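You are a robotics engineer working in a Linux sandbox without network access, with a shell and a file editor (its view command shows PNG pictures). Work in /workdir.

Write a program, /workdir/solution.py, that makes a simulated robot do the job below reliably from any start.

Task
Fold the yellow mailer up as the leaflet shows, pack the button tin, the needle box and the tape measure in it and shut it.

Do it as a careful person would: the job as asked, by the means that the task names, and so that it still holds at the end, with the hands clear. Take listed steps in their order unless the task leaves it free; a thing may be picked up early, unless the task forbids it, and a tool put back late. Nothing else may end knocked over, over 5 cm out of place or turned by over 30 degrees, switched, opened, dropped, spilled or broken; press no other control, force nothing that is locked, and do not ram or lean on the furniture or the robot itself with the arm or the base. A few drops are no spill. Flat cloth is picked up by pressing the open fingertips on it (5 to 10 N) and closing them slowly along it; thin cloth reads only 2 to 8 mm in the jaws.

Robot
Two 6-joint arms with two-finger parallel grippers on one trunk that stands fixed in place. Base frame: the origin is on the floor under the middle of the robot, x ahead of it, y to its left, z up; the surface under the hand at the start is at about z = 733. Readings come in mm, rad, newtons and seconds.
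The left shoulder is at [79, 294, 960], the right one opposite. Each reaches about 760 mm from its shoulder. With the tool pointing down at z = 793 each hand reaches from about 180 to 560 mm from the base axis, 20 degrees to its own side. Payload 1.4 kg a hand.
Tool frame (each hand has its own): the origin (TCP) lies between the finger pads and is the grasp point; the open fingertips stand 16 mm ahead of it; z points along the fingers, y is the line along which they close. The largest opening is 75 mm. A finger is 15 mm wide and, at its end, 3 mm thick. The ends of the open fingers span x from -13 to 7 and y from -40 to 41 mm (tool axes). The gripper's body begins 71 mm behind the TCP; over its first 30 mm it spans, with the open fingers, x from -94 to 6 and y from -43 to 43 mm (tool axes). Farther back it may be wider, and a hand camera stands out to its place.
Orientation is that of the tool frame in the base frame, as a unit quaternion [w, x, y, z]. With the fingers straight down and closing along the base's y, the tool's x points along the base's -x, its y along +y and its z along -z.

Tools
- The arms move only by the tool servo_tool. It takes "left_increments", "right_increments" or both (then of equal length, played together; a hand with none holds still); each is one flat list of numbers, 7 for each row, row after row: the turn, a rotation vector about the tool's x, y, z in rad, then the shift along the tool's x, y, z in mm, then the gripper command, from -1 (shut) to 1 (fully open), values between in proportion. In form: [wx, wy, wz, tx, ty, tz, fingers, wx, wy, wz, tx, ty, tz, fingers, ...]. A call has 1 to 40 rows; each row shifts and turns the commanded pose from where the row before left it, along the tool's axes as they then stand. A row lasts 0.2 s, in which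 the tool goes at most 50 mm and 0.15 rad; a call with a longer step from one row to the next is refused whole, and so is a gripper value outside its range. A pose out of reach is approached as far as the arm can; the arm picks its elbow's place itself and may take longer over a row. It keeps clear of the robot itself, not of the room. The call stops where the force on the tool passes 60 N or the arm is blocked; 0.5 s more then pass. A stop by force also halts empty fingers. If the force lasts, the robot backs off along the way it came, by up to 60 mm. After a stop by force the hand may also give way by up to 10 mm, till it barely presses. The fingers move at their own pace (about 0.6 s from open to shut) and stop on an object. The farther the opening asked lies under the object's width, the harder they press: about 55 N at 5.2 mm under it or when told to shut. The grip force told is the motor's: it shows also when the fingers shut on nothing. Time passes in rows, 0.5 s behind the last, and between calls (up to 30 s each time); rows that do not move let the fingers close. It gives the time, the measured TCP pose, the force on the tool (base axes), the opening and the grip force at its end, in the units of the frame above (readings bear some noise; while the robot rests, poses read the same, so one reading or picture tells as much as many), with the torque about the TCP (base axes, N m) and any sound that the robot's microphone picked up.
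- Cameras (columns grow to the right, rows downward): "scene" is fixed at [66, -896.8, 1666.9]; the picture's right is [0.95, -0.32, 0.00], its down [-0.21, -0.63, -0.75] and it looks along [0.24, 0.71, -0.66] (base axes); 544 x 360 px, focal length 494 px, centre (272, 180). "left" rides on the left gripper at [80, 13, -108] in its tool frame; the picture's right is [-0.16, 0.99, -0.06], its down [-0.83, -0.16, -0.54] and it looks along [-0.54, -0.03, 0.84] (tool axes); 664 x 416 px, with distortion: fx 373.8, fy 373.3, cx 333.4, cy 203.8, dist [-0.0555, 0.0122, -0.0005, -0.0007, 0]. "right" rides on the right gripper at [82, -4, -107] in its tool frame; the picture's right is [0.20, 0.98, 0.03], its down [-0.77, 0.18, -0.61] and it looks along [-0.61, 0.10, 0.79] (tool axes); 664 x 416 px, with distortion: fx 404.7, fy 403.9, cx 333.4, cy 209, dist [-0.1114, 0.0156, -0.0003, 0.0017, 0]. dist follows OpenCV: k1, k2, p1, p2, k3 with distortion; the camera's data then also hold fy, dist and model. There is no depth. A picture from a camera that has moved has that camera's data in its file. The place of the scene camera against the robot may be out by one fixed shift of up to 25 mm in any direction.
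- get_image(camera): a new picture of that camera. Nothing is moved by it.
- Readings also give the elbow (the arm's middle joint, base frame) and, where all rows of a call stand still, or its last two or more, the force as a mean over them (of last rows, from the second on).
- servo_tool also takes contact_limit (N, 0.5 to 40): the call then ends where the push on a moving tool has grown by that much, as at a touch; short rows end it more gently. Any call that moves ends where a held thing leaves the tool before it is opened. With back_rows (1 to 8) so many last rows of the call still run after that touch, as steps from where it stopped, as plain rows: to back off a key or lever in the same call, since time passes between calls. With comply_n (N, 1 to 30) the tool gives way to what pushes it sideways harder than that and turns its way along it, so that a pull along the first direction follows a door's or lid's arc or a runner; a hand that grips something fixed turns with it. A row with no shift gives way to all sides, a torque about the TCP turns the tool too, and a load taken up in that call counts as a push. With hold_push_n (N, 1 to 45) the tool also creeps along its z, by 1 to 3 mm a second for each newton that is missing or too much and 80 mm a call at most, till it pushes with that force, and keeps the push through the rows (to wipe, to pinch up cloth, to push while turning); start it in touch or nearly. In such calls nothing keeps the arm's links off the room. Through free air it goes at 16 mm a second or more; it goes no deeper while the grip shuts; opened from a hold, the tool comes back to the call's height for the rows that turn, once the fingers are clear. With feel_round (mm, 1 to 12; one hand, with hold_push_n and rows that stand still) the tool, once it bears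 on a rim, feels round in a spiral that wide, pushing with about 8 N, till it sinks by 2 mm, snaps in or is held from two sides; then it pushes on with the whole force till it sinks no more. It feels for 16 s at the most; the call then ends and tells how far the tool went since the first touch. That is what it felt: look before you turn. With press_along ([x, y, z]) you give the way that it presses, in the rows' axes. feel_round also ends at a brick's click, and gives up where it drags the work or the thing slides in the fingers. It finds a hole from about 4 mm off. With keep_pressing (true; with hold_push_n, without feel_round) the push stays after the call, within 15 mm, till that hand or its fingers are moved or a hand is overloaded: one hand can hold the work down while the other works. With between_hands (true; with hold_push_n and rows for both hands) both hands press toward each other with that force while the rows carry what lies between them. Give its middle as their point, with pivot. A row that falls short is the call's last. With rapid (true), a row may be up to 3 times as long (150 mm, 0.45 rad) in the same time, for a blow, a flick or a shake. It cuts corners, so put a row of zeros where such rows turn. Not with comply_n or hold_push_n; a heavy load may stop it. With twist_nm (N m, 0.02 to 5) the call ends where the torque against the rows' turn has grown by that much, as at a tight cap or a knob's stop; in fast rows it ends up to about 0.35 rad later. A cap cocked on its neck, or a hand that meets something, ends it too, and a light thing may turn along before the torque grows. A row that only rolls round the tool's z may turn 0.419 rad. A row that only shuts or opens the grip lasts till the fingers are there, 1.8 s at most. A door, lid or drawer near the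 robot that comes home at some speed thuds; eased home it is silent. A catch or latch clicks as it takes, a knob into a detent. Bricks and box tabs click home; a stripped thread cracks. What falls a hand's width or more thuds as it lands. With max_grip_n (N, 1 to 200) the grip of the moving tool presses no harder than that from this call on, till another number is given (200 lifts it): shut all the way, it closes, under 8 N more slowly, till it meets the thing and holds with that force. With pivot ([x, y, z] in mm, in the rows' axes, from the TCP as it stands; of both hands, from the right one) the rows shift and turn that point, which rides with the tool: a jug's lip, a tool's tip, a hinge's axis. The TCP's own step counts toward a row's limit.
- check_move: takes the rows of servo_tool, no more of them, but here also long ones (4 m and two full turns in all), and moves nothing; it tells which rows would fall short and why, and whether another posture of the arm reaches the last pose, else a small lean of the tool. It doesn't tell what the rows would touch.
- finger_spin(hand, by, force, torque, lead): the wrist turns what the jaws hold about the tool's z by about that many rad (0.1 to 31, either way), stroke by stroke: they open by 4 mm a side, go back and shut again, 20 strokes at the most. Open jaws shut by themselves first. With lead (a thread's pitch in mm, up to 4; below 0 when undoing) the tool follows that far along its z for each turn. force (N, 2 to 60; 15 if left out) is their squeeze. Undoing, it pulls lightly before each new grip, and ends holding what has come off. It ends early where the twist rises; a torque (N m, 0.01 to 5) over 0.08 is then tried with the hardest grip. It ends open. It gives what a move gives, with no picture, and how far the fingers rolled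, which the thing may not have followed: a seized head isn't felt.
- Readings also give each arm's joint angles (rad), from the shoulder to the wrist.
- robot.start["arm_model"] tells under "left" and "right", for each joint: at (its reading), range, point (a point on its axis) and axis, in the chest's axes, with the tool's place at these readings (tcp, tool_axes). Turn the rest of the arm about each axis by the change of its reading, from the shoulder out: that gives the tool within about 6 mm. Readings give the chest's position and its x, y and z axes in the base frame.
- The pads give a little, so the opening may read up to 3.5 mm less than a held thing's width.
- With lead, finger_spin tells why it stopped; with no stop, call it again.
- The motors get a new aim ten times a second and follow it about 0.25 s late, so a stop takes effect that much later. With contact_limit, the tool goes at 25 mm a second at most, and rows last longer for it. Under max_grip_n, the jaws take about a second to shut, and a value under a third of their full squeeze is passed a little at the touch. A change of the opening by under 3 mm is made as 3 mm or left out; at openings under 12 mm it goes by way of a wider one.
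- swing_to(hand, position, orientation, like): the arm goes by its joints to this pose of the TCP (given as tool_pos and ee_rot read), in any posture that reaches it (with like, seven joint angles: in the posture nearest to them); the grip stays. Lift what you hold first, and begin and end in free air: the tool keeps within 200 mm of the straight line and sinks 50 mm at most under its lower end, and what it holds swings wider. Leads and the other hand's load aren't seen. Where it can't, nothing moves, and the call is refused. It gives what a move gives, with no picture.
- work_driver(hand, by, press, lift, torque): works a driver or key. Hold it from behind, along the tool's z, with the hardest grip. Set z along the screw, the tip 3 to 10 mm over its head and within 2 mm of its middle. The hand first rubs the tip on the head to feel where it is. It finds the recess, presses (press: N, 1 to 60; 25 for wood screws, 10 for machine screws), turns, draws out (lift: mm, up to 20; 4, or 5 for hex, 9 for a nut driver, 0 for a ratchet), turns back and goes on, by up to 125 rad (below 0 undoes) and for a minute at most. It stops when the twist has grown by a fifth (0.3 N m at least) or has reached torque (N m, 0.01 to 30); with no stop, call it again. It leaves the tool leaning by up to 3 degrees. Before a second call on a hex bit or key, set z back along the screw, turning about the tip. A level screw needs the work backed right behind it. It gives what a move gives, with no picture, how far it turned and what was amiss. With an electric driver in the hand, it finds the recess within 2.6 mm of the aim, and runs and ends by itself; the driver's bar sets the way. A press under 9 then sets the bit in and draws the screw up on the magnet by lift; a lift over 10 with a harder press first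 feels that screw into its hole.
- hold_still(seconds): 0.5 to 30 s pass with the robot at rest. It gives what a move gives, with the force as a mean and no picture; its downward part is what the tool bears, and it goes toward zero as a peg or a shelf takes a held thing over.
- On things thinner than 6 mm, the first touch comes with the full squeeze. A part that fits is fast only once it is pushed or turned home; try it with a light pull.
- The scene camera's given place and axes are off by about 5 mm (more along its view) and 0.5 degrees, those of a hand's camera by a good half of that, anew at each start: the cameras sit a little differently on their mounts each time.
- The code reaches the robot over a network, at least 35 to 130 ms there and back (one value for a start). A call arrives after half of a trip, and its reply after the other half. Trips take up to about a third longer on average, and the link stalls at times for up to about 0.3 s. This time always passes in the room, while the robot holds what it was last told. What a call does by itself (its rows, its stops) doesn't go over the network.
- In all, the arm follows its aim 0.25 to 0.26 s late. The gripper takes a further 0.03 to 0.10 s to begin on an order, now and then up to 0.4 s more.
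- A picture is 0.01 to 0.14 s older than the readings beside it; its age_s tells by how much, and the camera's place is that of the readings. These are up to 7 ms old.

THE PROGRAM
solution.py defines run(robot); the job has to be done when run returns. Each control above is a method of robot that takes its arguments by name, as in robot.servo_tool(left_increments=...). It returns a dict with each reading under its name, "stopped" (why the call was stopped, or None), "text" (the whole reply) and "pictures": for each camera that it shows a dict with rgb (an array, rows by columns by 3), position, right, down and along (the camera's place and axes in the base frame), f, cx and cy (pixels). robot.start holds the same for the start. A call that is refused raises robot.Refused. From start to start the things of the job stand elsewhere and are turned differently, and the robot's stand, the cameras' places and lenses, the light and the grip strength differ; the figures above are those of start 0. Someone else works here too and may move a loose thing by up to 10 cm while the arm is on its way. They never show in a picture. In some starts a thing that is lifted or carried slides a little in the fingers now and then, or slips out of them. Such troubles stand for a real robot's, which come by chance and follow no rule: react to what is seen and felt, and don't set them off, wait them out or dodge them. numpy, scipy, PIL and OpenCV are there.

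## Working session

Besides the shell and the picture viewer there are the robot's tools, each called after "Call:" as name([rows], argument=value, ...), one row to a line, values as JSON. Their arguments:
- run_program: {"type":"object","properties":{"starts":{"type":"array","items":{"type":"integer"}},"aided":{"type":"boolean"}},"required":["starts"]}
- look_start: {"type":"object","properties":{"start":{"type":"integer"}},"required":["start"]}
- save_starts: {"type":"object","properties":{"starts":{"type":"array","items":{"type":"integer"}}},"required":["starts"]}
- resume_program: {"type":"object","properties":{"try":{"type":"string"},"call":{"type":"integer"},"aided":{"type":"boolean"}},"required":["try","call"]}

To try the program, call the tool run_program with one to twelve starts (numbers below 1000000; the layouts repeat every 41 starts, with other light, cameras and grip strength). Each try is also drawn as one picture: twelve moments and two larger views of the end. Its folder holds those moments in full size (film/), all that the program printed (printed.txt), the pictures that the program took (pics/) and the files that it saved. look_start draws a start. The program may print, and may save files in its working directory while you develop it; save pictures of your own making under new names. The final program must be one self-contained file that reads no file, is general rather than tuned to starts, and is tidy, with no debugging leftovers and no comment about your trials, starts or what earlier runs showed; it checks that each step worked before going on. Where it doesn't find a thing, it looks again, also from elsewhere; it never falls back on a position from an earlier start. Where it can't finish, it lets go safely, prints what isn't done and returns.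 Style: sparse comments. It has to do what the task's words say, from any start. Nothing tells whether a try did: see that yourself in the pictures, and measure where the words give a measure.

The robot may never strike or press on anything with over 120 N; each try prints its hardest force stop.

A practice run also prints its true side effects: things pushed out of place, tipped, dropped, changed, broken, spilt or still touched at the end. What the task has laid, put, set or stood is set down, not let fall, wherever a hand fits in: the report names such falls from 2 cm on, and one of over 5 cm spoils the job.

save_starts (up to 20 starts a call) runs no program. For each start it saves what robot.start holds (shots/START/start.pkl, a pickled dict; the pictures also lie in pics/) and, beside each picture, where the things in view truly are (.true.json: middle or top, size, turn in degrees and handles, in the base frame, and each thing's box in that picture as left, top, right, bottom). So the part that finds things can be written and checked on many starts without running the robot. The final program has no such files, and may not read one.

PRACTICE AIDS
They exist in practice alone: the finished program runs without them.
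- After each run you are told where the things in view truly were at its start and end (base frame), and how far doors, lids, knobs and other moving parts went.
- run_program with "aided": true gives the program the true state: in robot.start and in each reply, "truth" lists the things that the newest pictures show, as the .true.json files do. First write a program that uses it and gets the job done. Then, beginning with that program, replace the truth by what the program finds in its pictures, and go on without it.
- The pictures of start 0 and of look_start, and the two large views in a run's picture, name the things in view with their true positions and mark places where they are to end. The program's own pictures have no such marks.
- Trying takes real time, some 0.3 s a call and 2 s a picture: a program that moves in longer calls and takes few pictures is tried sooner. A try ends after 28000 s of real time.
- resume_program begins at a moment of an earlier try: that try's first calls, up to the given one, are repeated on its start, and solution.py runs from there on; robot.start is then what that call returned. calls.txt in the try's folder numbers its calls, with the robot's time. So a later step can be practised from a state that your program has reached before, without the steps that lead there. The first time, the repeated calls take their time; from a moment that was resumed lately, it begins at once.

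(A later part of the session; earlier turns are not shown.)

```bash
cd /workdir && cat src/sides.py src/pack.py src/lid.py
```

```text
ROLL = ' outer', ' top', ' inner'


def rolled(wall, curl, r):
    """A point on the outside of the right inner wall, and that wall's axes."""
    R, t = fold({'right outer': wall, 'right top': 0.8 * curl, 'right inner': 0.2 * curl})['right inner']
    return R @ vec(160.1 + r, -3, -1.5) + t, R


def astride(tilt):
    """Tool axes with the pads along the right wall, pointing in by this tilt and leaning away from the lid."""
    return ry(tilt) @ stance(-90, 90, 27)


class Sides(Walls):
    """Rolls the side walls over the ears and locks their tabs in the slots."""

    def braced(self, s, force):
        return self.aim(s).moved(push=self.way(s, -force, 0, -16))

    def prop_back(self, s):
        """Holds the mailer down by a back ear, with the back wall just short of upright to keep the lid clear."""
        self.park(s)
        self.look(HAND, {'back': (20, 95)})
        pinch, hinge, goal = self.take_ear(s, 25, 27, max(self.box['back'] - 41, -9)), (0, 59, 1.5), 88
        self.go({s: [self.swung(pinch, hinge, rx(a), (0, 0, -min(2 + a / 3, 9)))
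                     for a in np.linspace(0, goal - self.box['back'], 8)]}, 50)
        self.box['back'] = goal
        for _ in range(7):
            # Leaning any farther would put the hand's camera on the table.
            room = 55 - np.degrees(np.arccos(-self.aim(s).R[2, 2]))
            self.go({s: self.swung(self.aim(s), hinge, rx(min(goal - self.box['back'], room)), (0, 0, -16))}, rest=2)
            self.look([-s], {'back': (80, 92.5)})
            if abs(self.box['back'] - goal) < 0.8:
                break

    def clamp_side(self, s):
        def pinch(z, gap, force=0):
            return self.pose(s, (95, 0.45 * (25 - z), z), (-90, 90, 26), gap, push=(0, 0, -force))

        self.go({s: [pinch(85, 36), pinch(25, 36)]})
        if not 5 < self.grip(s) < 14:
            raise Trouble('the side wall is not in the fingers')
        self.go({s: pinch(25, 0, 16)})

    def raise_side(self, s, by_front):
        """Lifts the wall by its edge on the lower finger, and starts its curl."""
        def under(wall, curl, force=0.0):
            edge, R = rolled(wall, curl, 51.6)
            p = edge - ry(-max(45, wall + curl)) @ vec(16, 3, 0)
            return self.pose(s, p, astride(45), 44, (1, 0, 0), force * R[:, 2])

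        wall, holding = self.box[HAND[s] + ' outer'], self.aim(-s)
        start = under(max(10, wall - 8), 0)
        if wall < 20:
            # Tipping the whole blank a little lifts the flat wall's edge over the fingertip.
            tipped = self.swung(holding, (-98 * s, 0, 0), ry(-5 * s), (0, 0, -10))
            self.go({-s: tipped.moved(3 * UP) if by_front else tipped})
        self.go({s: [start.moved(self.way(s, 30, 0, 70)), start.moved(self.way(s, 30, 0, 0)), start]})
        self.go({s: under(max(14, wall), 8, 0.5), -s: holding}, 50)
        self.go({s: [under(a, 18 + a / 11, 1 + a / 110) for a in np.linspace(max(25, wall), 90, 5)]}, 70)
        self.go({s: [under(90, 50, 3), under(90, 80, 3.6)], -s: self.braced(-s, 2)}, 50)
        self.rig.wait(5)
        self.go({s: [under(90, 50, 1), under(75, 32), under(55, 26), under(55, 26).moved(self.way(s, 45, 0, 35))],
                 -s: holding}, 70)
        self.box.update({HAND[s] + part: a for part, a in zip(ROLL, (52, 42, 3))})

    def roll_side(self, s):
        """The upper finger rolls the inner wall over while the lower one keeps the outer wall upright."""
        def upper(wall, curl, force=0.0):
            return self.pose(s, rolled(wall, curl, 13)[0] + 2 * UP, astride(52), 38, (-1, 0, 0), (-force, 0, 0))

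        def lower(z, tilt, gap):
            return self.pose(s, (100, -3, z), astride(tilt), gap, (1, 0, 0), (-tilt / 20, 0, 0))

        wall, top, inner = (self.box[HAND[s] + part] for part in ROLL)
        curl = np.clip(top + inner, 50, 80)
        start = upper(wall - 12, curl)
        self.go({s: [start.moved(self.way(s, 35, 0, 75)), start.moved(self.way(s, 35, 0, 15)), start]})
        self.go({s: [upper(a, curl, a / 36) for a in np.linspace(wall, 90, 4)],
                 -s: [self.braced(-s, force) for force in (0, 1, 2)]}, 50)
        way = [upper(90, a, 2.5) for a in np.arange(curl + 15, 80, 15)] + [lower(*step) for step in (
            (31, 52, 36), (28, 49, 35), (25, 42, 35), (22, 33, 35), (19, 22, 34), (16, 11, 32), (12, 0, 30))]
        self.rig.bear(HAND[s], [(pose, -UP) for pose in way], 4, 12, 40)
        down = self.at(s).p[2] < way[-1].p[2] + 10
        self.go({s: self.at(s).moved(gap=30), -s: self.braced(-s, 0)}, 40)
        if not down:
            self.grip(s, 50)
            self.go({s: upper(60, 30).moved(gap=50)}, 60)
        return down

    def lock_side(self, s):
        """Closes the doubled wall in small steps, so that its tabs come to rest over their slots and drop in."""
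        def pinch(z, gap, force=0):
            return self.pose(s, (95, -3, z), astride(0), gap, push=(0, 0, -force))

        clicks = self.rig.clicks
        self.go({s: pinch(11, 30)}, 40, rest=1)
        for gap in np.arange(12.5, 8, -0.7):
            self.grip(s, gap + 4)
            self.grip(s, gap)
            if self.rig.clicks > clicks:
                break
        else:
            self.grip(s, 14)
            self.go({s: pinch(19, 14)}, 40, rest=1)
            self.grip(s, force=10)
            self.go({s: pinch(19, 0, 22)}, rest=4)
            self.rig.wait(4)
        self.let_go(s, 35)

    def seat_side(self, s):
        def top(z, force=0):
            return self.pose(s, (92.5, -4, z), astride(0), push=(0, 0, -force))

        self.go({s: [top(75), top(63)]})
        self.rig.settle(HAND[s])
        with suppress(Trouble):
            self.go({s: [top(59, force) for force in np.repeat((6, 16, 26), (3, 3, 7))]})
        self.go({s: [top(59), top(90)]})

    def fold_side(self, s):
        creases, front = {HAND[s] + part: (0, 90) for part in ROLL}, {'front': (70, 100)}
        ear = HAND[s] + ' front ear'
        self.centre_tray({'back': (20, 95), **front, **({ear: (40, 120)} if self.box[HAND[s] + ' outer'] < 25 else {})})
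        if self.box[ear] < 81:
            self.sweep_front_ear(s)
            self.centre_tray({'back': (20, 95), **front})
        by_front = self.box[HAND[-s] + ' outer'] < 80
        if by_front:
            self.clamp_front(-s, 16)
        else:
            self.clamp_side(-s)
        presses, home = 0, False
        for n in range(12):
            self.look([s], creases)
            wall, *curl = (self.box[name] for name in creases)
            if abs(self.box['yaw'] + 90) > 13:
                raise Trouble('the mailer has swung round')
            if wall > 72 and sum(curl) > 135:
                self.box.update(dict.fromkeys([*creases, HAND[s] + ' back ear', HAND[s] + ' front ear'], 90))
                if home or presses == 5:
                    self.box['back'], self.rig.clicks = 90, 0
                    return self.let_go(-s, 36)
                # The tabs click a little before they are right home. Silent ones stand beside their slots.
                home = self.rig.clicks >= 2
                self.look([s], front)
                if home or presses % 2 == 0:
                    self.seat_side(s)
                else:
                    self.go({s: self.pose(s, (93, -3, 85), astride(0), 34)})
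                    self.lock_side(s)
                presses += 1
            elif wall < 25 and n > 1:
                break
            elif wall < 25 or sum(curl) < 12:
                self.raise_side(s, by_front)
            elif by_front:
                self.let_go(-s)
                self.prop_back(-s)
                by_front = False
            elif self.roll_side(s):
                self.lock_side(s)
                presses = 0
            self.park(s)
        raise Trouble('the %s side wall does not lock' % HAND[s])


# Where each thing is set down in the tray, and how far it is then slid toward the middle.
LAYOUT = {'button tin': (50, 19, 0), 'needle box': (-8, 2, 0), 'tape measure': (-57, 19, 10)}


class Pack(Sides):
    end = 1

    def stowing(self, thing):
        """How to take a thing so that the hand fits into the tray with it."""
        if self.inside(thing):
            return None
        x, y, slide = LAYOUT[thing.name]
        for s, tilt, pose in self.grasps(thing, (20, 30, 10) if thing.round else (30, 38, 20)):
            if thing.name == next(iter(LAYOUT)):
                self.end = s
            # The hand leans away from the upright lid, which would catch the wrist.
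            axes, z = (rx(18) @ stance(0, 180, 20), 17) if thing.round else (stance(-90, 90, max(tilt, 30)), 9)
            k = s * self.end
            way = [self.pose(s, p, axes) for p in ((230, -15, 48), (165, -15, 48), (140, -12, 90), (k * x, y - 18, 90),
                                                   (k * x, y - 7, 45), (k * x, y, z), (k * (x + slide), y, z))]
            if self.rig.reaches(HAND[s], *way):
                return s, pose, way

    def inside(self, thing):
        return (abs((thing.p - origin(self.box)) @ rz(self.box['yaw']))[:2] < (85, 55)).all()

    def in_tray(self, name, views):
        """Colours are dull in the tray's shade, so this looks for the thing's shape in what is not card."""
        masks = [(view.card == 0) & (view.smooth.max(2) > 30) for view in views]
        seen, share = fit_thing(views, masks, Thing(name, self.things[name].p + 3 * UP, self.box['yaw'] + 90))
        return share > 0.7 and self.inside(seen)

    def pack(self, name):
        for _ in range(5):
            views = self.centre_tray().views
            if np.linalg.norm(self.things[name].p - origin(self.box)) < 200:
                self.go({1: self.pose(1, (45, -18, 100), (0, 180, 5), 75)})
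                if self.in_tray(name, views + self.views(1)):
                    return
                self.park(1)
            choice = self.pick(name, self.stowing)
            if choice:
                s, _, way = choice
                if self.deliver(s, name, way[:-2], way[-2:]):
                    self.loosen(s, self.at(s).gap + 7)
                    self.go({s: [pose.moved(gap=self.aim(s).gap) for pose in way[4:2:-1]]}, 70)
            elif not self.inside(self.things[name]):
                self.put_aside(name, swept(self.box, self.box))
        raise Trouble('the %s is not in the mailer' % name)


BEND = 107
FLAPS = {'lid': (-2, 96), 'tuck': (45, 95)}


def spot(panel, p, lid=0, tuck=0, wing=0):
    R, t = fold({'back': 90, 'lid': lid, 'tuck': tuck, 'right wing': wing})[panel]
    return R @ p + t, R


class Lid(Pack):
    """Folds the lid's wings and tuck in, and shuts it. The tuck's spring against the front wall keeps it shut."""

    def tuck_grip(self, s, tilt, lid, tuck, push=(0, 0, 0), gap=0, out=0):
        p, _ = spot('tuck', vec(58 + 0.77 * out, 248 + 0.64 * out, 0), lid, tuck)
        return self.pose(s, p, rx(lid + tuck) @ stance(0, 180, tilt), gap, push=rx(lid) @ push)

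    def take_tuck(self, s, tilt, force):
        flaps = max(0, self.box['lid']), max(0, self.box['tuck'])
        self.go({s: [self.tuck_grip(s, 53, *flaps, gap=40, out=65), self.tuck_grip(s, tilt, *flaps, gap=40)]})
        if not 0.8 < self.grip(s) < 7:
            raise Trouble('the tuck is not in the fingers')
        self.box['lid'] = 0
        self.go({s: [self.tuck_grip(s, tilt, 0, flaps[1], -push * UP) for push in (0, force)]}, 50)

    def fold_wing(self, s):
        def pinch(a, gap=0, out=0):
            p, _ = spot('right wing', vec(113 + out, 192 + 0.8 * out, 0), wing=a)
            return self.pose(s, p, (-a, 180 - a, 52), gap)

        def astride(x, gap, force=0, z=122):
            return self.pose(s, (x, 65, z), (0, 180, 55), gap, (0, 1, 0), (-force, 0, 0))

        def braced(force):
            return self.aim(-s).moved(push=self.way(s, force, 0, -7))

        wing, squeeze = HAND[s] + ' wing', 27
        self.posts = BESIDE_LID
        self.centre_tray({wing: (0, 120), 'lid': (-2, 40)})
        self.take_tuck(-s, 53, 7)
        for _ in range(4):
            start = self.box[wing]
            if start < 50:
                self.go({s: [pinch(start, 40, 55), pinch(start, 40)]})
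                if 0.8 < self.grip(s) < 7:
                    self.go({s: [pinch(a) for a in np.linspace(start, 115, 8)]})
                    self.rig.wait(3)
                    self.go({s: [pinch(a) for a in (100, 85, 70)]})
                    start = 65
                self.let_go(s)
            if start >= 50:
                self.go({s: [astride(150, 40, z=166), astride(118, 39)]})
                self.go({s: [astride(104, 38, 1), astride(92, 37, 3), astride(55, 35, 3), astride(45, squeeze, 1)],
                         -s: [braced(force) for force in (1, 3, 3, 1)]}, 40)
                self.rig.wait(5)
                self.go({s: [astride(48, 48), astride(55, 70), astride(120, 70), astride(150, 70, z=166)],
                         -s: braced(0)}, 70)
            self.park(s)
            self.look([s], {wing: (0, 120)})
            if self.box[wing] > 81:
                return self.let_go(-s)
            if self.box[wing] > 68:
                squeeze = max(14, squeeze - (88 - self.box[wing]))
        raise Trouble('the %s does not stay in' % wing)

    def crease_tuck(self, s):
        """The hand cannot turn far enough by itself, so the mailer rocks back a little for the rest."""
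        def twist(a, force):
            lean = rx(-max(0, 0.55 * (a - 58)))
            self.go({s: self.swung(self.tuck_grip(s, 32, 0, a), (0, 60, 0), lean, lean @ (0, force, -4)),
                     -s: self.swung(self.on_front(-s), (0, 60, 0), lean, lean @ (0, -force, 0))}, 50)

        for _ in range(4):
            self.centre_tray({'lid': (-2, 40), 'tuck': (0, 90)})
            if self.box['tuck'] > 48:
                return
            self.take_tuck(s, 32, 2)
            self.clamp_front(-s, 0)
            for a in np.linspace(self.box['tuck'] + 15, 98, 7):
                twist(a, 1.4 + a / 150)
            self.rig.wait(8)
            twist(80, 1.3)
            twist(57, 0)
            self.let_go(s)
            self.let_go(-s)
            self.box['tuck'] = 55
        raise Trouble('the tuck does not stay folded')

    def on_ridge(self, s, lid, tuck):
        """One fingertip on the tuck and the other on the lid, astride the crease between them."""
        p = spot('tuck', vec(0, 261, -1.5), lid, tuck)[0]
        _, y, z = spot('lid', vec(0, 193, -1.5), lid)[0] - p
        lean = rx(np.clip(np.degrees(np.arctan2(z, y)), 0, 30))
        return self.pose(s, p + 2 * UP, lean @ stance(0, 180, 35), min(np.hypot(y, z), 46), (0, -1, 0))

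    def on_lid(self, s, lid, lean=0, gap=66, force=0):
        p = spot('lid', vec(0, 193, -1.5), lid)[0]
        return self.pose(s, p + 2 * UP, rx(lean) @ stance(0, 180, 35), gap, (0, 1, 0), (0, 0, -force))

    def behind(self, s, x=0, off=0):
        return self.pose(s, (x, 66.5 + off, 42 + x / 5), (-80, 188, 62))

    def tuck_in(self, s, bend):
        """This hand bends the tuck in and lowers the lid, while the other backs the mailer."""
        def steer(*stages):
            stages = np.array([(self.box['lid'], self.box['tuck']), *stages])
            steps = [step for a, b in zip(stages, stages[1:])
                     for step in np.linspace(a, b, 2 + int(abs((b - a) / (3, 5)).max()))[1:]]
            self.rig.follow({HAND[s]: [self.on_ridge(s, *step) for step in steps], HAND[-s]: [self.behind(-s)]})
            self.box.update(lid=steps[-1][0], tuck=steps[-1][1])

        self.box['tuck'] = np.clip(self.box['tuck'], 54, 0.57 * bend)
        lid, ajar, entry = max(0, self.box['lid']), max(53, self.box['lid'] + 2), self.behind(-s, 125, 14)
        near = self.on_ridge(s, lid, self.box['tuck'])
        self.go({-s: [*self.rig.detour(HAND[-s], entry), self.behind(-s, 0, 12), self.behind(-s, 0, 1)]})
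        self.go({s: [*self.rig.detour(HAND[s], near.moved(self.way(s, 120, 0, 22))), near.moved(22 * UP)]})
        self.go({s: near.moved(5 * UP)}, 60)
        self.rig.settle(*HANDS)
        steer((min(lid + 15, ajar), 78), (np.clip(lid + 28, 40, ajar), 88), (ajar, bend))
        steer((66, bend - 6), (72, bend - 11))
        self.go({s: [self.on_lid(s, 74, 16, 48, 3), self.on_lid(s, 77, 5, force=3)], -s: self.behind(-s)}, 20)
        self.look(HAND, {'lid': (60, 90), 'tuck': (45, 105)})
        return self.box['tuck'] > 85

    def press_lid(self, s):
        self.go({s: [self.on_lid(s, 88, force=4), self.on_lid(s, 90, force=14)]}, 40, rest=3)
        self.rig.wait(6)
        self.go({s: [self.on_lid(s, 88), self.on_lid(s, 88).moved(50 * UP)]}, 60)
        self.box.update(lid=90, tuck=90)

    def lid_is_down(self):
        """Looks along the top of the mailer from both sides."""
        self.go({s: self.rig.detour(HAND[s], self.pose(s, (125, -25, 85), (0, 180, 50), 75)) for s in HAND})
        self.look(HAND, FLAPS)
        self.park(*HAND)
        return self.box['lid'] > 85.5

    def shut(self, s):
        for n in range(5):
            self.centre_tray(FLAPS)
            if self.box['lid'] > 80 and self.lid_is_down():
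                return
            if self.box['lid'] > 66:
                self.go({s: [self.on_lid(s, 66).moved(self.way(s, x, 0, 25)) for x in (120, 0)]})
                self.press_lid(s)
                continue
            # A tuck that is bent farther than it must be loses its spring.
            if self.tuck_in(s, BEND + 4 * n):
                self.press_lid(s)
            else:
                self.go({s: self.on_lid(s, 77).moved(90 * UP)}, 60)
            self.go({s: self.aim(s).moved(self.way(s, 120, 0, 0)), -s: [self.behind(-s, 0, 12), self.behind(-s, 125, 14)]})
        raise Trouble('the lid does not stay shut')
```

```bash
cd /workdir && cat src/kin.py src/cam.py src/track.py src/sight.py; cat b.sh
```

```text
import copy
import re
from collections import namedtuple
from contextlib import suppress

import cv2
import numpy as np
from scipy.optimize import least_squares
from scipy.spatial.transform import Rotation as Rot

HANDS = ('left', 'right')
SIDE = {'left': 1.0, 'right': -1.0}
DOWN = np.diag([-1.0, 1.0, -1.0])
LOW = np.array([-2.583, -1.536, 0.035, -1.536, 0.035, -2.059])
HIGH = np.array([3.019, 2.059, 3.054, 1.536, 3.107, 2.059])
FLANGE = np.array([[0.0, 0, 1], [0, 1, 0], [-1, 0, 0]])
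FORE, FORE_LEAN = np.hypot(245, 60), np.arctan2(60, 245)


def vec(*a):
    return np.array(a, float)


def unit(v):
    return np.asarray(v, float) / np.linalg.norm(v)


def rx(deg):
    c, s = np.cos(np.radians(deg)), np.sin(np.radians(deg))
    return np.array([[1, 0, 0], [0, c, -s], [0, s, c]])


def ry(deg):
    c, s = np.cos(np.radians(deg)), np.sin(np.radians(deg))
    return np.array([[c, 0, s], [0, 1, 0], [-s, 0, c]])


def rz(deg):
    c, s = np.cos(np.radians(deg)), np.sin(np.radians(deg))
    return np.array([[c, -s, 0], [s, c, 0], [0, 0, 1]])


def turn(w):
    return cv2.Rodrigues(np.asarray(w, float))[0]


def turn_of(R):
    return Rot.from_matrix(R).as_rotvec()


def from_quat(q):
    return Rot.from_quat([q[1], q[2], q[3], q[0]]).as_matrix()


def chain(hand, q):
    """Points on the six joint axes, the axes, and the tool's place and axes."""
    s, d = SIDE[hand], np.degrees(q)
    R0 = rz(-s * d[0])
    p0 = vec(60, 300 * s, 960)
    p1 = p0 + 20 * R0[:, 0]
    R1 = R0 @ ry(d[1])
    p2 = p1 + 264 * R1[:, 2]
    R2 = R1 @ ry(d[2] - 90)
    p3 = p2 + R2 @ vec(245, 0, 60)
    R3 = R2 @ ry(d[3])
    p4 = p3 + 74 * R3[:, 0]
    R4 = R3 @ rz(s * (d[4] - 90))
    R = R4 @ rx(-s * d[5]) @ FLANGE
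    axes = [vec(0, 0, -s), R0[:, 1], R0[:, 1], R0[:, 1], s * R3[:, 2], -s * R4[:, 0]]
    return np.array([p0, p1, p2, p3, p4, p4]), np.array(axes), p4 + R @ vec(44, 0, 166.3), R


def solve_arm(hand, p, R):
    """Joint angles for a tool pose, and the room (rad) left to the nearest limit."""
    s = SIDE[hand]
    w = p - R @ vec(44, 0, 166.3) - vec(60, 300 * s, 960)
    yaw = np.arctan2(w[1], w[0])
    L = rz(-np.degrees(yaw)) @ R
    side, pitch = np.arcsin(np.clip(L[1, 2], -1, 1)), np.arctan2(-L[2, 2], L[0, 2])
    X = (ry(np.degrees(pitch)) @ rz(np.degrees(side))).T @ L @ FLANGE.T
    r, z = np.hypot(w[0], w[1]) - 20 - 74 * np.cos(pitch), w[2] + 74 * np.sin(pitch)
    span = np.hypot(r, z)
    bend = np.arccos(np.clip((span ** 2 - 264 ** 2 - FORE ** 2) / (2 * 264 * FORE), -1, 1))
    q1 = np.arctan2(r, z) - np.arctan2(FORE * np.sin(bend), 264 + FORE * np.cos(bend))
    q2 = bend + FORE_LEAN
    q = vec(-s * yaw, q1, q2, pitch - q1 - q2 + np.pi / 2, np.pi / 2 + s * side,
            -s * np.arctan2(X[2, 1], X[1, 1]))
    return q, min((q - LOW).min(), (HIGH - q).min(), (264 + FORE - span) / 100)


class View:
    """A picture with its lens; p and R (columns right, down, along) are the camera's pose as told."""

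    def __init__(self, pic, tint=(0.5, 1.0)):
        self.rgb = np.ascontiguousarray(pic['rgb'], np.uint8)
        self.h, self.w = self.rgb.shape[:2]
        self.f = vec(pic['f'], pic.get('fy', pic['f']))
        self.c = vec(pic['cx'] - 0.5, pic['cy'] - 0.5)
        self.dist = np.array(pic.get('dist', [0] * 5), float)
        self.p = np.array(pic['position'], float)
        self.R = Rot.from_matrix(np.array([pic['right'], pic['down'], pic['along']]).T).as_matrix()
        self.smooth = cv2.GaussianBlur(self.rgb.astype('f4'), (0, 0), 0.7)
        r, g, b = cv2.split(cv2.GaussianBlur(self.smooth, (0, 0), 0.8))
        self.card = ((b < (tint[0] + 0.2) * g - 8) & (g < 1.25 * tint[1] * r) & (g > 0.5 * tint[1] * r)).astype('f4')
        self.warm = np.maximum(self.card, (b < (0.55 + 0.45 * tint[0] * tint[1]) * r - 4) & (g < 1.3 * tint[1] * r))
        self.free = np.ones((self.h, self.w), 'f4')
        self.hide([])

    def hide(self, solids):
        """Leaves out what these convex solids cover."""
        for corners in solids:
            X = (corners - self.p) @ self.R
            X = X[X[:, 2] > 20]
            if len(X) > 2:
                hull = cv2.convexHull(self.pixels(X)[0].astype('i4'))
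                cv2.fillPoly(self.free, [hull], 0)
                cv2.polylines(self.free, [hull], True, 0, 12)
        other = (self.smooth.max(2) > 45) & (self.warm == 0)
        self.votes = cv2.resize((self.card - other) * self.free, None, fx=0.5, fy=0.5)

    def nudged(self, d):
        """The same picture from a camera shifted (mm) and turned (deg) in its own axes."""
        other = copy.copy(self)
        other.p, other.R = self.p + self.R @ d[:3], self.R @ turn(np.radians(d[3:]))
        return other

    def project(self, X):
        return self.pixels((X - self.p) @ self.R)

    def pixels(self, X):
        """Pixels of points in the camera's axes, and whether they lie in the picture."""
        z = np.maximum(X[..., 2], 1.0)
        x, y = X[..., 0] / z, X[..., 1] / z
        k1, k2, p1, p2, k3 = self.dist
        r2 = np.minimum(x * x + y * y, 2.0)
        k = 1 + r2 * (k1 + r2 * (k2 + r2 * k3))
        uv = np.stack([x * k + 2 * p1 * x * y + p2 * (r2 + 2 * x * x),
                       y * k + p1 * (r2 + 2 * y * y) + 2 * p2 * x * y], -1) * self.f + self.c
        seen = (X[..., 2] > 20) & (r2 < 2) & (uv > 2).all(-1) & (uv < vec(self.w, self.h) - 3).all(-1)
        return uv, seen

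    def rays(self, uv):
        K = np.array([[self.f[0], 0, self.c[0]], [0, self.f[1], self.c[1]], [0, 0, 1]])
        stop = (cv2.TERM_CRITERIA_COUNT, 20, 0)
        xy = cv2.undistortPointsIter(np.asarray(uv, float).reshape(-1, 1, 2), K, self.dist, None, None, stop)
        return np.c_[xy[:, 0], np.ones(len(xy))]


def survey_pattern():
    """A raster that tells the panels at each millimetre of the blank, and points along all their edges."""
    raster, rows = np.zeros((600, 600), np.int32), []
    outlines = [o[:, :2].astype('f4') for *_, o in PANELS.values()]
    for i, o in enumerate(outlines):
        inside = cv2.fillPoly(np.zeros((600, 600), 'u1'), [np.round(o + 300).astype('i4')], 1)
        raster |= cv2.dilate(inside, np.ones((3, 3))).astype('i4') << i
    slot = np.array([(-2.2, -12.15), (-2.2, 12.15), (2.2, 12.15), (2.2, -12.15)])
    for i, o in [*enumerate(outlines), *[(0, slot + (x, y)) for x in (-91.5, 91.5) for y in (-30.85, 30.85)]]:
        for a, b in zip(o, np.roll(o, -1, 0)):
            n, (tx, ty) = int(np.linalg.norm(b - a) / 4), unit(b - a)
            for x, y in a + np.outer(np.arange(n) + 0.5, b - a) / max(n, 1):
                beyond = [j for j, other in enumerate(outlines)
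                          if j != i and cv2.pointPolygonTest(other, (x + ty / 2, y - tx / 2), False) > 0]
                if not (abs(x) > 211 and 18 < abs(y) < 44):
                    rows.append((x, y, 0, ty, -tx, 0, i, (beyond + [i])[0]))
    rows = np.array(rows)
    return raster, rows[:, :3], rows[:, 3:6], rows[:, 6].astype(int), rows[:, 7].astype(int)


RASTER, EDGE, OUTWARD, OWNER, BEYOND = survey_pattern()
PLACE = ('x', 'y', 'yaw')
Fit = namedtuple('Fit', 'state views cover met share')


def origin(state):
    return vec(state['x'], state['y'], state['z'])


def frames(state):
    """The axes and shifts of all panels in the base frame."""
    R, t = map(np.array, zip(*fold(state).values()))
    M = rz(state['yaw'])
    return M @ R, t @ M.T + origin(state)


def carry(panels, owner, points):
    return np.einsum('nij,nj->ni', panels[0][owner], points) + panels[1][owner]


def shown_edges(view, panels):
    """The edge points that a view shows: flat place, panel, pixel, normal and kind.
    The kind is 0 on the outline, 1 for a cut edge before card and 2 where card borders on card."""
    R, t = panels
    eye = np.einsum('kji,kj->ki', R, view.p - t)
    ray = eye[OWNER] - EDGE
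    reach = np.linalg.norm(ray, axis=1)
    across, face, crease = (ray * OUTWARD).sum(1), np.sign(ray[:, 2]), OWNER != BEYOND
    round_off = (abs(ray[:, 2:]) * OUTWARD - np.outer(across * face, UP)) / np.hypot(across, ray[:, 2])[:, None]
    flat = EDGE + 1.5 * np.where(crease[:, None], round_off, np.outer(face, UP))
    X = carry(panels, OWNER, flat)
    uv, ok = view.project(X)
    ok &= (abs(ray[:, 2]) > 0.06 * reach) & ~(crease & (face * eye[BEYOND, 2] > 0))
    local = (X[None] - t[:, None]) @ R
    share = eye[:, None, 2] / (eye[:, None, 2] - local[..., 2] + 1e-9)
    cell = np.clip(eye[:, None, :2] + share[..., None] * (local - eye[:, None])[..., :2] + 300.5, 0, 599).astype(int)
    k = np.arange(len(R))[:, None]
    hit = (RASTER[cell[..., 1], cell[..., 0]] >> k & 1 > 0) & (k != OWNER) & (k != BEYOND) & (share > 0)
    ok &= ~(hit & (share < 1 - 1 / reach)).any(0)
    along = view.project(carry(panels, OWNER, flat + np.cross(UP, OUTWARD)))[0] - uv
    length = np.linalg.norm(along, axis=1) + 1e-9
    ok &= length * reach > 0.3 * view.f[0]
    normal = along[:, ::-1] * (-1, 1) * (face / length)[:, None]
    kind = np.where(hit.any(0), 1 + (crease | (across < 0.3 * reach)), (OWNER == 0) & ~crease)
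    return flat[ok], OWNER[ok], uv[ok], normal[ok], kind[ok]


def edge_strength(view, uv, normal, kind, radius):
    """How much each pixel along the normals looks like the card's edge."""
    steps = np.arange(-radius - 3, radius + 3.1, 0.5)
    grid = (uv[:, None] + normal[:, None] * steps[:, None]).astype('f4')
    rgb, card, free = (cv2.remap(layer, grid, None, cv2.INTER_LINEAR) for layer in (view.smooth, view.warm, view.free))
    jump = rgb[:, 4:-8] - rgb[:, 8:-4]
    fits = np.where((kind == 0)[:, None] & (card[:, 12:] > 0.5), 0.15, (jump[..., 0] > jump[..., 2]) | (kind == 2)[:, None])
    clear = np.minimum(free[:, :-12], free[:, 12:]) > 0.99
    return np.linalg.norm(jump, axis=2) / (rgb[:, :-12, 0] + 60) * fits * clear * card[:, :-12], steps[6:-6]


def silhouette(view, panels):
    uv = np.round(view.project(carry(panels, OWNER, EDGE))[0] * 8 - 4).clip(-3e4, 3e4).astype('i4')
    mask = np.zeros(view.votes.shape, 'u1')
    for outline in np.split(uv, np.flatnonzero(np.diff(OWNER)) + 1)[:-1]:
        cv2.fillPoly(mask, [outline], 1, shift=4)
    return mask > 0


def likeness(views, state, slack):
    """Grows with the card that the model covers and with its edges that are met within slack pixels."""
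    panels, total = frames(state), 0.0
    for view in views:
        total += view.votes[silhouette(view, panels)].sum() / 15
        if slack:
            _, _, uv, normal, kind = shown_edges(view, panels)
            if len(uv):
                strength, steps = edge_strength(view, uv, normal, kind, slack)
                met = (np.minimum(strength / 0.12, 1) * (1 - 0.5 * (steps / slack) ** 2)).max(1)
                total += (met - 0.35 * view.free[uv[:, 1].astype(int), uv[:, 0].astype(int)]).sum()
    return total


def climb(score, x, steps):
    """Hill climbing along each axis, with ever shorter steps."""
    x, best = np.array(x, float), score(x)
    for step in steps:
        for _ in range(12):
            trials = [x + sign * step * axis for axis in np.eye(len(x)) for sign in (1, -1)]
            values = [score(trial) for trial in trials]
            if max(values) <= best:
                break
            x, best = trials[np.argmax(values)], max(values)
    return x


def search(views, state, ranges):
    """Tries the named creases through their ranges, all together and then one by one."""
    trials = [{**state, **{name: low + t * (high - low) for name, (low, high) in ranges.items()}}
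              for t in np.linspace(0, 1, 25 * (len(ranges) > 1))]
    state = max([dict(state)] + trials, key=lambda trial: likeness(views, trial, 5))
    for _ in range(min(len(ranges), 2)):
        for name, (low, high) in ranges.items():
            state[name] = max(np.arange(low, high + 0.1, 2.5), key=lambda a: likeness(views, {**state, name: a}, 5))
    return state


def refine(views, state, spread, wobble=(0.7, 0.25), radii=(10, 7, 5, 3, 2.5, 2.5)):
    """Fits the named values and the cameras' poses to the edges; gives them with their covariance."""
    names = list(spread)
    prior = np.r_[list(spread.values()), np.tile(np.repeat(wobble, 3), len(views))]
    x = np.zeros(len(prior))

    def unpack(x):
        moved = {**state, **{k: state[k] + d for k, d in zip(names, x)}}
        return moved, [view.nudged(d) for view, d in zip(views, x[len(names):].reshape(-1, 6))]

    def misses(x):
        moved, cameras = unpack(x)
        panels = frames(moved)
        return np.concatenate([((cameras[i].project(carry(panels, owner, flat))[0] - goal) * normal).sum(1)
                               for i, flat, owner, goal, normal in found] + [[]])

    for radius in radii:
        moved, cameras = unpack(x)
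        found, expected = [], 1
        for i, view in enumerate(cameras):
            flat, owner, uv, normal, kind = shown_edges(view, frames(moved))
            if len(uv):
                strength, steps = edge_strength(view, uv, normal, kind, radius)
                peak = (np.sqrt(strength) * np.exp(-0.5 * (steps / radius) ** 2))[:, 1:-1]
                peak = (peak * (strength[:, 1:-1] >= np.maximum(strength[:, 2:], strength[:, :-2]))).argmax(1) + 1
                a, b, c = (strength[np.arange(len(uv)), peak + d] for d in (-1, 0, 1))
                ok = (b > 0.05) & (b >= np.maximum(a, c))
                goal = uv + normal * (steps[peak] + 0.25 * (c - a) / (2 * b - a - c + 1e-6))[:, None]
                found.append((i, flat[ok], owner[ok], goal[ok], normal[ok]))
                expected += view.free[uv[:, 1].astype(int), uv[:, 0].astype(int)].sum()
        miss = misses(x)
        J = np.array([(misses(x + 0.02 * axis) - miss) / 0.02 for axis in np.eye(len(x))]).T
        step = np.zeros(len(x))
        for scale in radius * vec(1, 0.6, 0.4, 0.3, 0.3):
            weight = 0.5 / (1 + ((miss + J @ step) / scale) ** 2) ** 2
            cover = np.linalg.inv((J.T * weight) @ J + np.diag(prior ** -2.0))
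            step = -cover @ ((J.T * weight) @ miss + x / prior ** 2)
        x = x + step
    met = (abs(miss + J @ step) < 1.5).sum()
    return Fit(*unpack(x), cover, met, met / expected)


GRID = np.stack(np.meshgrid(np.arange(0, 1000, 4.0), np.arange(-700, 700, 4.0), 0.0, indexing='ij'), -1)[:, :, 0]


def from_above(view, layer, z):
    """A layer of a picture laid out on the grid at height z; zero where it isn't seen."""
    uv, seen = view.project(GRID + z * UP)
    return cv2.remap(layer.astype('f4') * view.free, uv.astype('f4'), None, cv2.INTER_LINEAR) * seen


def footprint(state):
    R, t = frames(state)
    cells = np.zeros(GRID.shape[:2], 'u1')
    for k, (*_, outline) in enumerate(PANELS.values()):
        cv2.fillPoly(cells, [np.round((outline @ R[k].T + t[k] - GRID[0, 0])[:, 1::-1] / 4).astype('i4')], 1)
    return cells


def find_blank(views, box):
    votes = sum(from_above(view, 2 * view.card - 1, box['z']) for view in views).clip(-1, 1)
    votes = cv2.copyMakeBorder(votes, 75, 75, 75, 75, cv2.BORDER_CONSTANT)
    best = []
    for yaw in range(-270, 90, 5):
        stamp = footprint({**box, 'x': 300, 'y': -400, 'yaw': yaw})[:151, :151].astype('f4')
        _, score, _, (j, i) = cv2.minMaxLoc(cv2.matchTemplate(votes, stamp, cv2.TM_CCORR))
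        best.append((score / stamp.sum(), {**box, 'x': GRID[i, j, 0], 'y': GRID[i, j, 1], 'yaw': yaw}))
    return max(best, key=lambda b: b[0])


def fingertips(view):
    """Where the ends of the open fingers seem to lie in the tool's axes."""
    tips = []
    for side in (-39, 39):
        Y, Z = np.meshgrid(side + np.arange(-14, 14, 0.1), np.arange(30, 0, -0.1))
        uv = view.pixels((np.stack([np.full(Y.shape, 6), Y, Z], -1) - view.mount[0]) @ view.mount[1])[0]
        patch = cv2.remap(view.rgb.max(2).astype('f4'), uv.astype('f4'), None, cv2.INTER_LINEAR)
        dark = patch < (np.percentile(patch[-60:], 5) + np.median(patch)) / 2 + 1
        _, labels, stats, _ = cv2.connectedComponentsWithStats(dark.astype('u1'))
        finger = labels == 1 + stats[1:, 4].argmax()
        row = np.argmax(finger.sum(1) >= 15)
        tips.append((6, np.average(Y[row:row + 20], weights=finger[row:row + 20] + 1e-9), Z[row, 0]))
    return tips


class Sight:
    """The hands' cameras. Pictures of the flat blank tell by how much the arms' readings are off."""

    def __init__(self, rig):
        self.rig = rig
        self.tints, self.tips = {h: [] for h in HANDS}, {h: [] for h in HANDS}
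        self.fixes, self.places = [], []

    def view(self, h):
        rig = self.rig
        view = View(rig.picture(h), np.median(self.tints[h] or [(0.5, 1.0)], 0))
        p, R = rig.read(h)
        view.hand, view.q, view.mount = h, rig.angles(h), (R.T @ (view.p - p), R.T @ view.R)
        for k in HANDS:
            solids = rig.arm[k].solids(rig.angles(k), rig.last[k + '_opening'])
            self.placed(view).hide(solids[:3] if k == h else solids)
        if rig.last[h + '_opening'] > 74.5:
            self.tips[h].append(fingertips(view))
        return view

    def placed(self, view):
        view.p, view.R = self.rig.arm[view.hand].camera(view.q, view.mount)
        return view

    def fix(self, view, blank):
        """Finds where a picture was taken against the flat blank."""
        nudge = climb(lambda d: likeness([view.nudged(d * (5, 5, 5, 1, 1, 1))], blank, 0), np.zeros(6), (3, 1, 0.4))
        fit = refine([view.nudged(nudge * (5, 5, 5, 1, 1, 1))], blank, {}, (25, 4), (14, 10, 7, 5, 3, 2.5, 2.5))
        if fit.met < 60 or fit.share < 0.7:
            return False
        seen, M = fit.views[0], rz(blank['yaw'])
        noise = fit.cover + np.diag(np.repeat((0.4, 0.12), 3) ** 2)
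        self.fixes.append((view.hand, view.q, view.mount, self.rig.arm[view.hand].terms(view.q), len(self.places) - 1,
                           M.T @ (seen.p - origin(blank)), M.T @ seen.R, np.linalg.inv(np.linalg.cholesky(noise))))
        r, g, b = np.median(view.smooth[::2, ::2][silhouette(seen, frames(blank)) & (view.votes != 0)], 0)
        self.tints[view.hand].append((b / g, g / r))
        return True

    def calibrate(self, blank):
        """Fits both arms' errors and the blank's places to all fixes; gives the newest place."""
        arms, n = self.rig.arm, len(ERRORS)
        tips = {h: np.median(self.tips[h], 0) for h in HANDS}

        def misses(x):
            errors, places, out, mounts = dict(zip(HANDS, (x[:n], x[n:2 * n]))), x[2 * n + 1:].reshape(-1, 3), [], {}
            for h, q, mounts[h], terms, k, p, R, whiten in self.fixes:
                (a, A), M = arms[h].camera(q, mounts[h], errors[h], terms), rz(places[k, 2])
                D = A.T @ M @ R
                miss = whiten @ np.r_[A.T @ (M @ p + (*places[k, :2], x[2 * n]) - a),
                                      np.degrees((D - D.T)[(2, 0, 1), (1, 2, 0)]) / 2]
                out.append(miss / (1 + miss @ miss / 30) ** 0.25)
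            for h, (c, _) in mounts.items():
                lean, shift = turn(np.radians(errors[h][33:])), errors[h][30:33]
                out += [1000 * (unit(lean @ (tip - c)) - unit(vec(6, y, 16) - c - shift))
                        for tip, y in zip(tips[h], (-39.5, 38.5))]
            return np.concatenate([*out, x[:2 * n] / np.tile(ERRORS, 2), (x[2 * n:] - first[2 * n:]) / 50])

        first = np.r_[arms['left'].errors, arms['right'].errors, blank['z'], np.ravel(self.places)]
        x = least_squares(misses, first, method='lm', ftol=1e-3).x
        good = np.linalg.norm(misses(x)[:6 * len(self.fixes)].reshape(-1, 6), axis=1) < 6.5
        self.fixes = [fix for fix, ok in zip(self.fixes, good) if ok]
        for h, errors in zip(HANDS, (x[:n], x[n:2 * n])):
            arms[h].errors = errors
            self.rig.rebase(h)
        self.places = list(x[2 * n + 1:].reshape(-1, 3))
        blank = {**blank, 'z': x[2 * n], **dict(zip(PLACE, self.places[-1]))}
        return blank if good.all() else self.calibrate(blank)

    def study(self, views, blank):
        """Takes in pictures of the blank at one place; gives that place, or None if too few of them agree."""
        before = list(self.fixes)
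        self.places.append([blank[k] for k in PLACE])
        for _ in range(2):
            self.fixes = list(before)
            count = sum(self.fix(self.placed(view), blank) for view in views)
            blank = self.calibrate(blank)
        kept = [fix[0] for fix in self.fixes if fix[4] == len(self.places) - 1]
        if len(kept) > 0.8 * count and all(kept.count(h) >= 3 for h in HANDS):
            return blank
        self.fixes = before
        self.calibrate(blank)
# b.sh [STOP [TRACE [CAMS]]] dev build; b.sh final
P="kin cam arm box rig track sight table bench setup walls sides pack lid job"
for k in $P; do [ -f src/$k.py ] && cat src/$k.py; done > solution.py
[ "$1" = final ] || { cat src/dev2.py; echo "LIMIT=${LIMIT:-0};STOP=${1:-99};TRACE='$2'.split();CAMS='${3:-scene}'.split()"; } >> solution.py
python3 -m py_compile solution.py
```

```bash
cd /workdir && for s in 87 97 53; do echo "=== $s"; sed -n '/CK 9 /,/CK 10 /p' runs/136_start$s/log.txt | grep -v "^     c " | cut -c1-190; done
```

```text
=== 87
CK 9 sweep_front_ear -1 call 449
 454  686s look_round 902 0.89: f=86~86 b=~39 RfE=86~87 box(401,-4,-91) err(0,-2,0)
 459  697s fold_side 311 0.85: f=90 Ro=0~0 Rt=0~-0 Ri=0~0 box(401,-4,-91) err(1,-2,0) l e(-3,2,-2) P(0,0,-16) g2
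 469  722s fold_side 287 0.77: b=33 Ro=51~53 Rt=40~40 Ri=2~2 box(398,1,-90) err(-2,-2,0) l e(-8,2,-2) P(0,0,-16) g2
 476  735s prop_back 858 0.87: f=86 b=~32 box(402,2,-90) err(0,-1,0)
  >> trouble: the left hand cannot reach [457.  97. 819.]
 490  749s look_round 852 0.86: f=86~86 b=~33 box(401,2,-90) err(0,-1,0)
 495  758s fold_side 288 0.80: f=90 Ro=50~52 Rt=40~39 Ri=2~3 box(399,2,-89) err(-1,-1,1) l e(-3,2,-2) P(0,0,-16) g2
 502  769s prop_back 867 0.87: f=86 b=~33 box(400,2,-90) err(0,-1,1)
  >> trouble: the left hand cannot reach [454.  97. 819.]
 516  783s look_round 863 0.86: f=86~86 b=~33 box(399,1,-90) err(0,-2,1)
 521  793s fold_side 286 0.82: f=90 Ro=50~52 Rt=40~40 Ri=2~3 box(396,1,-89) err(0,-2,0) l e(-4,1,-5) P(0,0,-16) g2
 528  803s prop_back 861 0.86: f=86 b=~34 box(397,2,-89) err(0,-1,1)
 535  815s prop_back 374 0.80: b=89~88 box(394,3,-87) err(0,0,0) l e(-1,6,0) P(0,0,-16) g2
 538  817s fold_side 389 0.81: Ro=~51 Rt=40~37 Ri=1~5 box(394,4,-87) err(0,1,0) l e(-1,6,0) P(0,0,-16) g2
  ! 548 ['stopped in row 2 (right hand): the held thing left the tool; the commanded pose is now the measured one']
      bear 0.0
  ! 556 ['stopped in row 2 (right hand): the held thing left the tool; the commanded pose is now the measured one']
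  ! 558 ['stopped in row 1 (right hand): the held thing left the tool; the commanded pose is now the measured one']
  ! 574 ['heard: click, click']
      resync right (-1,-1,1) (1,1,0)
 585  890s fold_side 382 0.77: Ro=~79 Rt=80~89 Ri=~89 RfE=90 box(398,6,-85) err(1,3,0) r e(0,3,7) P(0,0,0) g75 l e(-3,6,0) P(0,0,-16) g2
 587  893s fold_side 382 0.84: f=88~88 box(398,6,-85) err(0,3,0) r e(0,3,7) P(0,0,0) g75 l e(-3,6,0) P(0,0,-16) g2
 598  909s fold_side 376 0.78: Ro=~79 Rt=93~88 Ri=~88 box(399,4,-85) err(1,1,0) l e(-3,5,0) P(0,0,-16) g2
 602  916s fold_side: LbE=87 box(399,4,-85) err(0,0,-1)
CK 10 fold_side 1 call 602
=== 97
CK 9 sweep_front_ear -1 call 431
 436  656s look_round 919 0.88: f=87~87 b=~39 RfE=90~91 box(407,2,-90) err(1,-1,0)
 441  667s fold_side 319 0.83: f=90 Ro=0~0 Rt=0~-1 Ri=-0~-1 box(405,2,-90) err(2,0,0) l e(-1,0,0) P(0,0,-16) g2
 451  693s fold_side 280 0.72: b=33 Ro=51~56 Rt=39~76 Ri=2~82 box(403,1,-89) err(-1,-6,1) l e(-4,0,0) P(0,0,-16) g2
 458  704s prop_back 796 0.76: f=87 b=~33 box(405,5,-89) err(1,-1,0)
  >> trouble: the left hand cannot reach [458. 101. 824.]
 472  718s look_round 807 0.77: f=87~87 b=~33 box(404,5,-89) err(1,-2,0)
 477  727s fold_side 289 0.76: f=90 Ro=51~53 Rt=39~39 Ri=2~1 box(400,5,-88) err(0,-1,1) l e(0,-1,0) P(0,0,-16) g2
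 484  738s prop_back 878 0.86: f=87 b=~33 box(401,6,-89) err(1,0,1)
  >> trouble: the left hand cannot reach [453. 102. 824.]
 498  752s look_round 859 0.84: f=87~87 b=~33 box(400,5,-89) err(1,-1,1)
 503  762s fold_side 294 0.75: f=91 Ro=50~54 Rt=39~41 Ri=2~-2 box(395,4,-88) err(0,-1,1) l e(-1,-2,-3) P(0,0,-16) g2
 510  774s prop_back 877 0.84: f=87 b=~33 box(396,6,-88) err(0,0,0)
 517  786s prop_back 378 0.80: b=88~88 LbE=88 box(395,6,-86) err(0,1,0) l e(1,2,1) P(0,0,-16) g2
 520  788s fold_side 390 0.80: Ro=~52 Rt=39~40 Ri=2~-1 box(396,7,-86) err(1,1,0) l e(1,2,1) P(0,0,-16) g2
      bear 0.0
  ! 538 ['stopped in row 1 (right hand): the held thing left the tool; the commanded pose is now the measured one']
  ! 547 ['stopped in row 4 (right hand): the held thing left the tool; the commanded pose is now the measured one']
  ! 555 ['heard: click, click']
      resync right (-2,-1,0) (1,0,0)
 566  859s fold_side 366 0.76: Ro=~79 Rt=80~87 Ri=~87 box(399,10,-85) err(1,4,0) l e(1,1,0) P(0,0,-16) g2
 568  861s fold_side 362 0.81: f=88~87 box(399,10,-85) err(1,4,0) l e(1,1,0) P(0,0,-16) g2
 579  878s fold_side 372 0.78: Ro=~79 Rt=94~87 Ri=~87 box(400,9,-85) err(2,2,0) l e(1,1,0) P(0,0,-16) g2
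 583  885s fold_side: box(400,9,-85) err(2,3,0)
CK 10 fold_side 1 call 583
=== 53
CK 9 sweep_front_ear -1 call 471
 476  697s look_round 897 0.89: f=88~88 b=~40 RfE=85~86 box(411,0,-91) err(0,-1,0)
 481  708s fold_side 329 0.87: f=90 Ro=0~-0 Rt=-0~1 Ri=-0~0 box(412,0,-91) err(1,0,0) l e(0,-2,-3) P(0,0,-16) g2
 491  733s fold_side 335 0.85: f=92 b=33 Ro=51~52 Rt=36~37 Ri=2~-1 RfE=88 box(406,4,-89) err(0,-1,0) l e(-3,-7,-3) P(0,0,-16) g2
 498  744s prop_back 876 0.86: f=88 b=~34 RfE=85 box(408,2,-89) err(0,0,0)
  >> trouble: the left hand cannot reach [461.  98. 829.]
 512  758s look_round 889 0.87: f=88~88 b=~35 box(408,1,-90) err(0,-1,0)
 517  767s fold_side 339 0.85: f=90 Ro=50~52 Rt=36~35 Ri=2~1 box(407,2,-89) err(0,0,0) l e(0,-2,-4) P(0,0,-16) g2
 524  778s prop_back 904 0.87: f=88 b=~34 box(408,1,-89) err(0,1,0)
 531  790s prop_back 366 0.84: b=84~85 LbE=94 box(393,13,-93) err(-1,-1,0) l e(-2,-14,-16) P(0,0,-16) g2
 534  792s prop_back 372 0.85: b=85~86 box(390,13,-93) err(-3,-1,0) tilt1 l e(-3,-15,-15) P(0,0,-16) g2
 537  795s prop_back 322 0.72: b=85~88 box(391,15,-93) err(-2,2,0) tilt4 l e(-3,-15,-10) P(0,0,-16) g2
 540  797s fold_side 325 0.74: Ro=~50 Rt=36~39 Ri=1~2 box(392,16,-93) err(-1,3,0) tilt4 l e(-3,-15,-10) P(0,0,-16) g2
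      bear 0.0
  ! 557 ['stopped in row 4 (right hand): the held thing left the tool; the commanded pose is now the measured one']
  ! 569 ['heard: click, click']
      resync right (0,1,-1) (0,0,0)
 577  848s fold_side 355 0.78: Ro=~89 Rt=80~91 Ri=~68 box(389,16,-93) err(-1,4,1) tilt3 l e(-1,-16,-11) P(0,0,-16) g2
 579  850s fold_side 348 0.82: f=88~86 box(390,16,-93) err(0,4,1) tilt3 l e(-1,-16,-11) P(0,0,-16) g2
 590  866s fold_side 353 0.83: Ro=~88 Rt=90~90 Ri=~90 RfE=90 box(390,15,-93) err(1,3,0) tilt3 l e(-2,-17,-12) P(0,0,-16) g2
 594  873s fold_side: LbE=90 LfE=86 box(390,15,-93) err(3,3,0)
CK 10 fold_side 1 call 594
```

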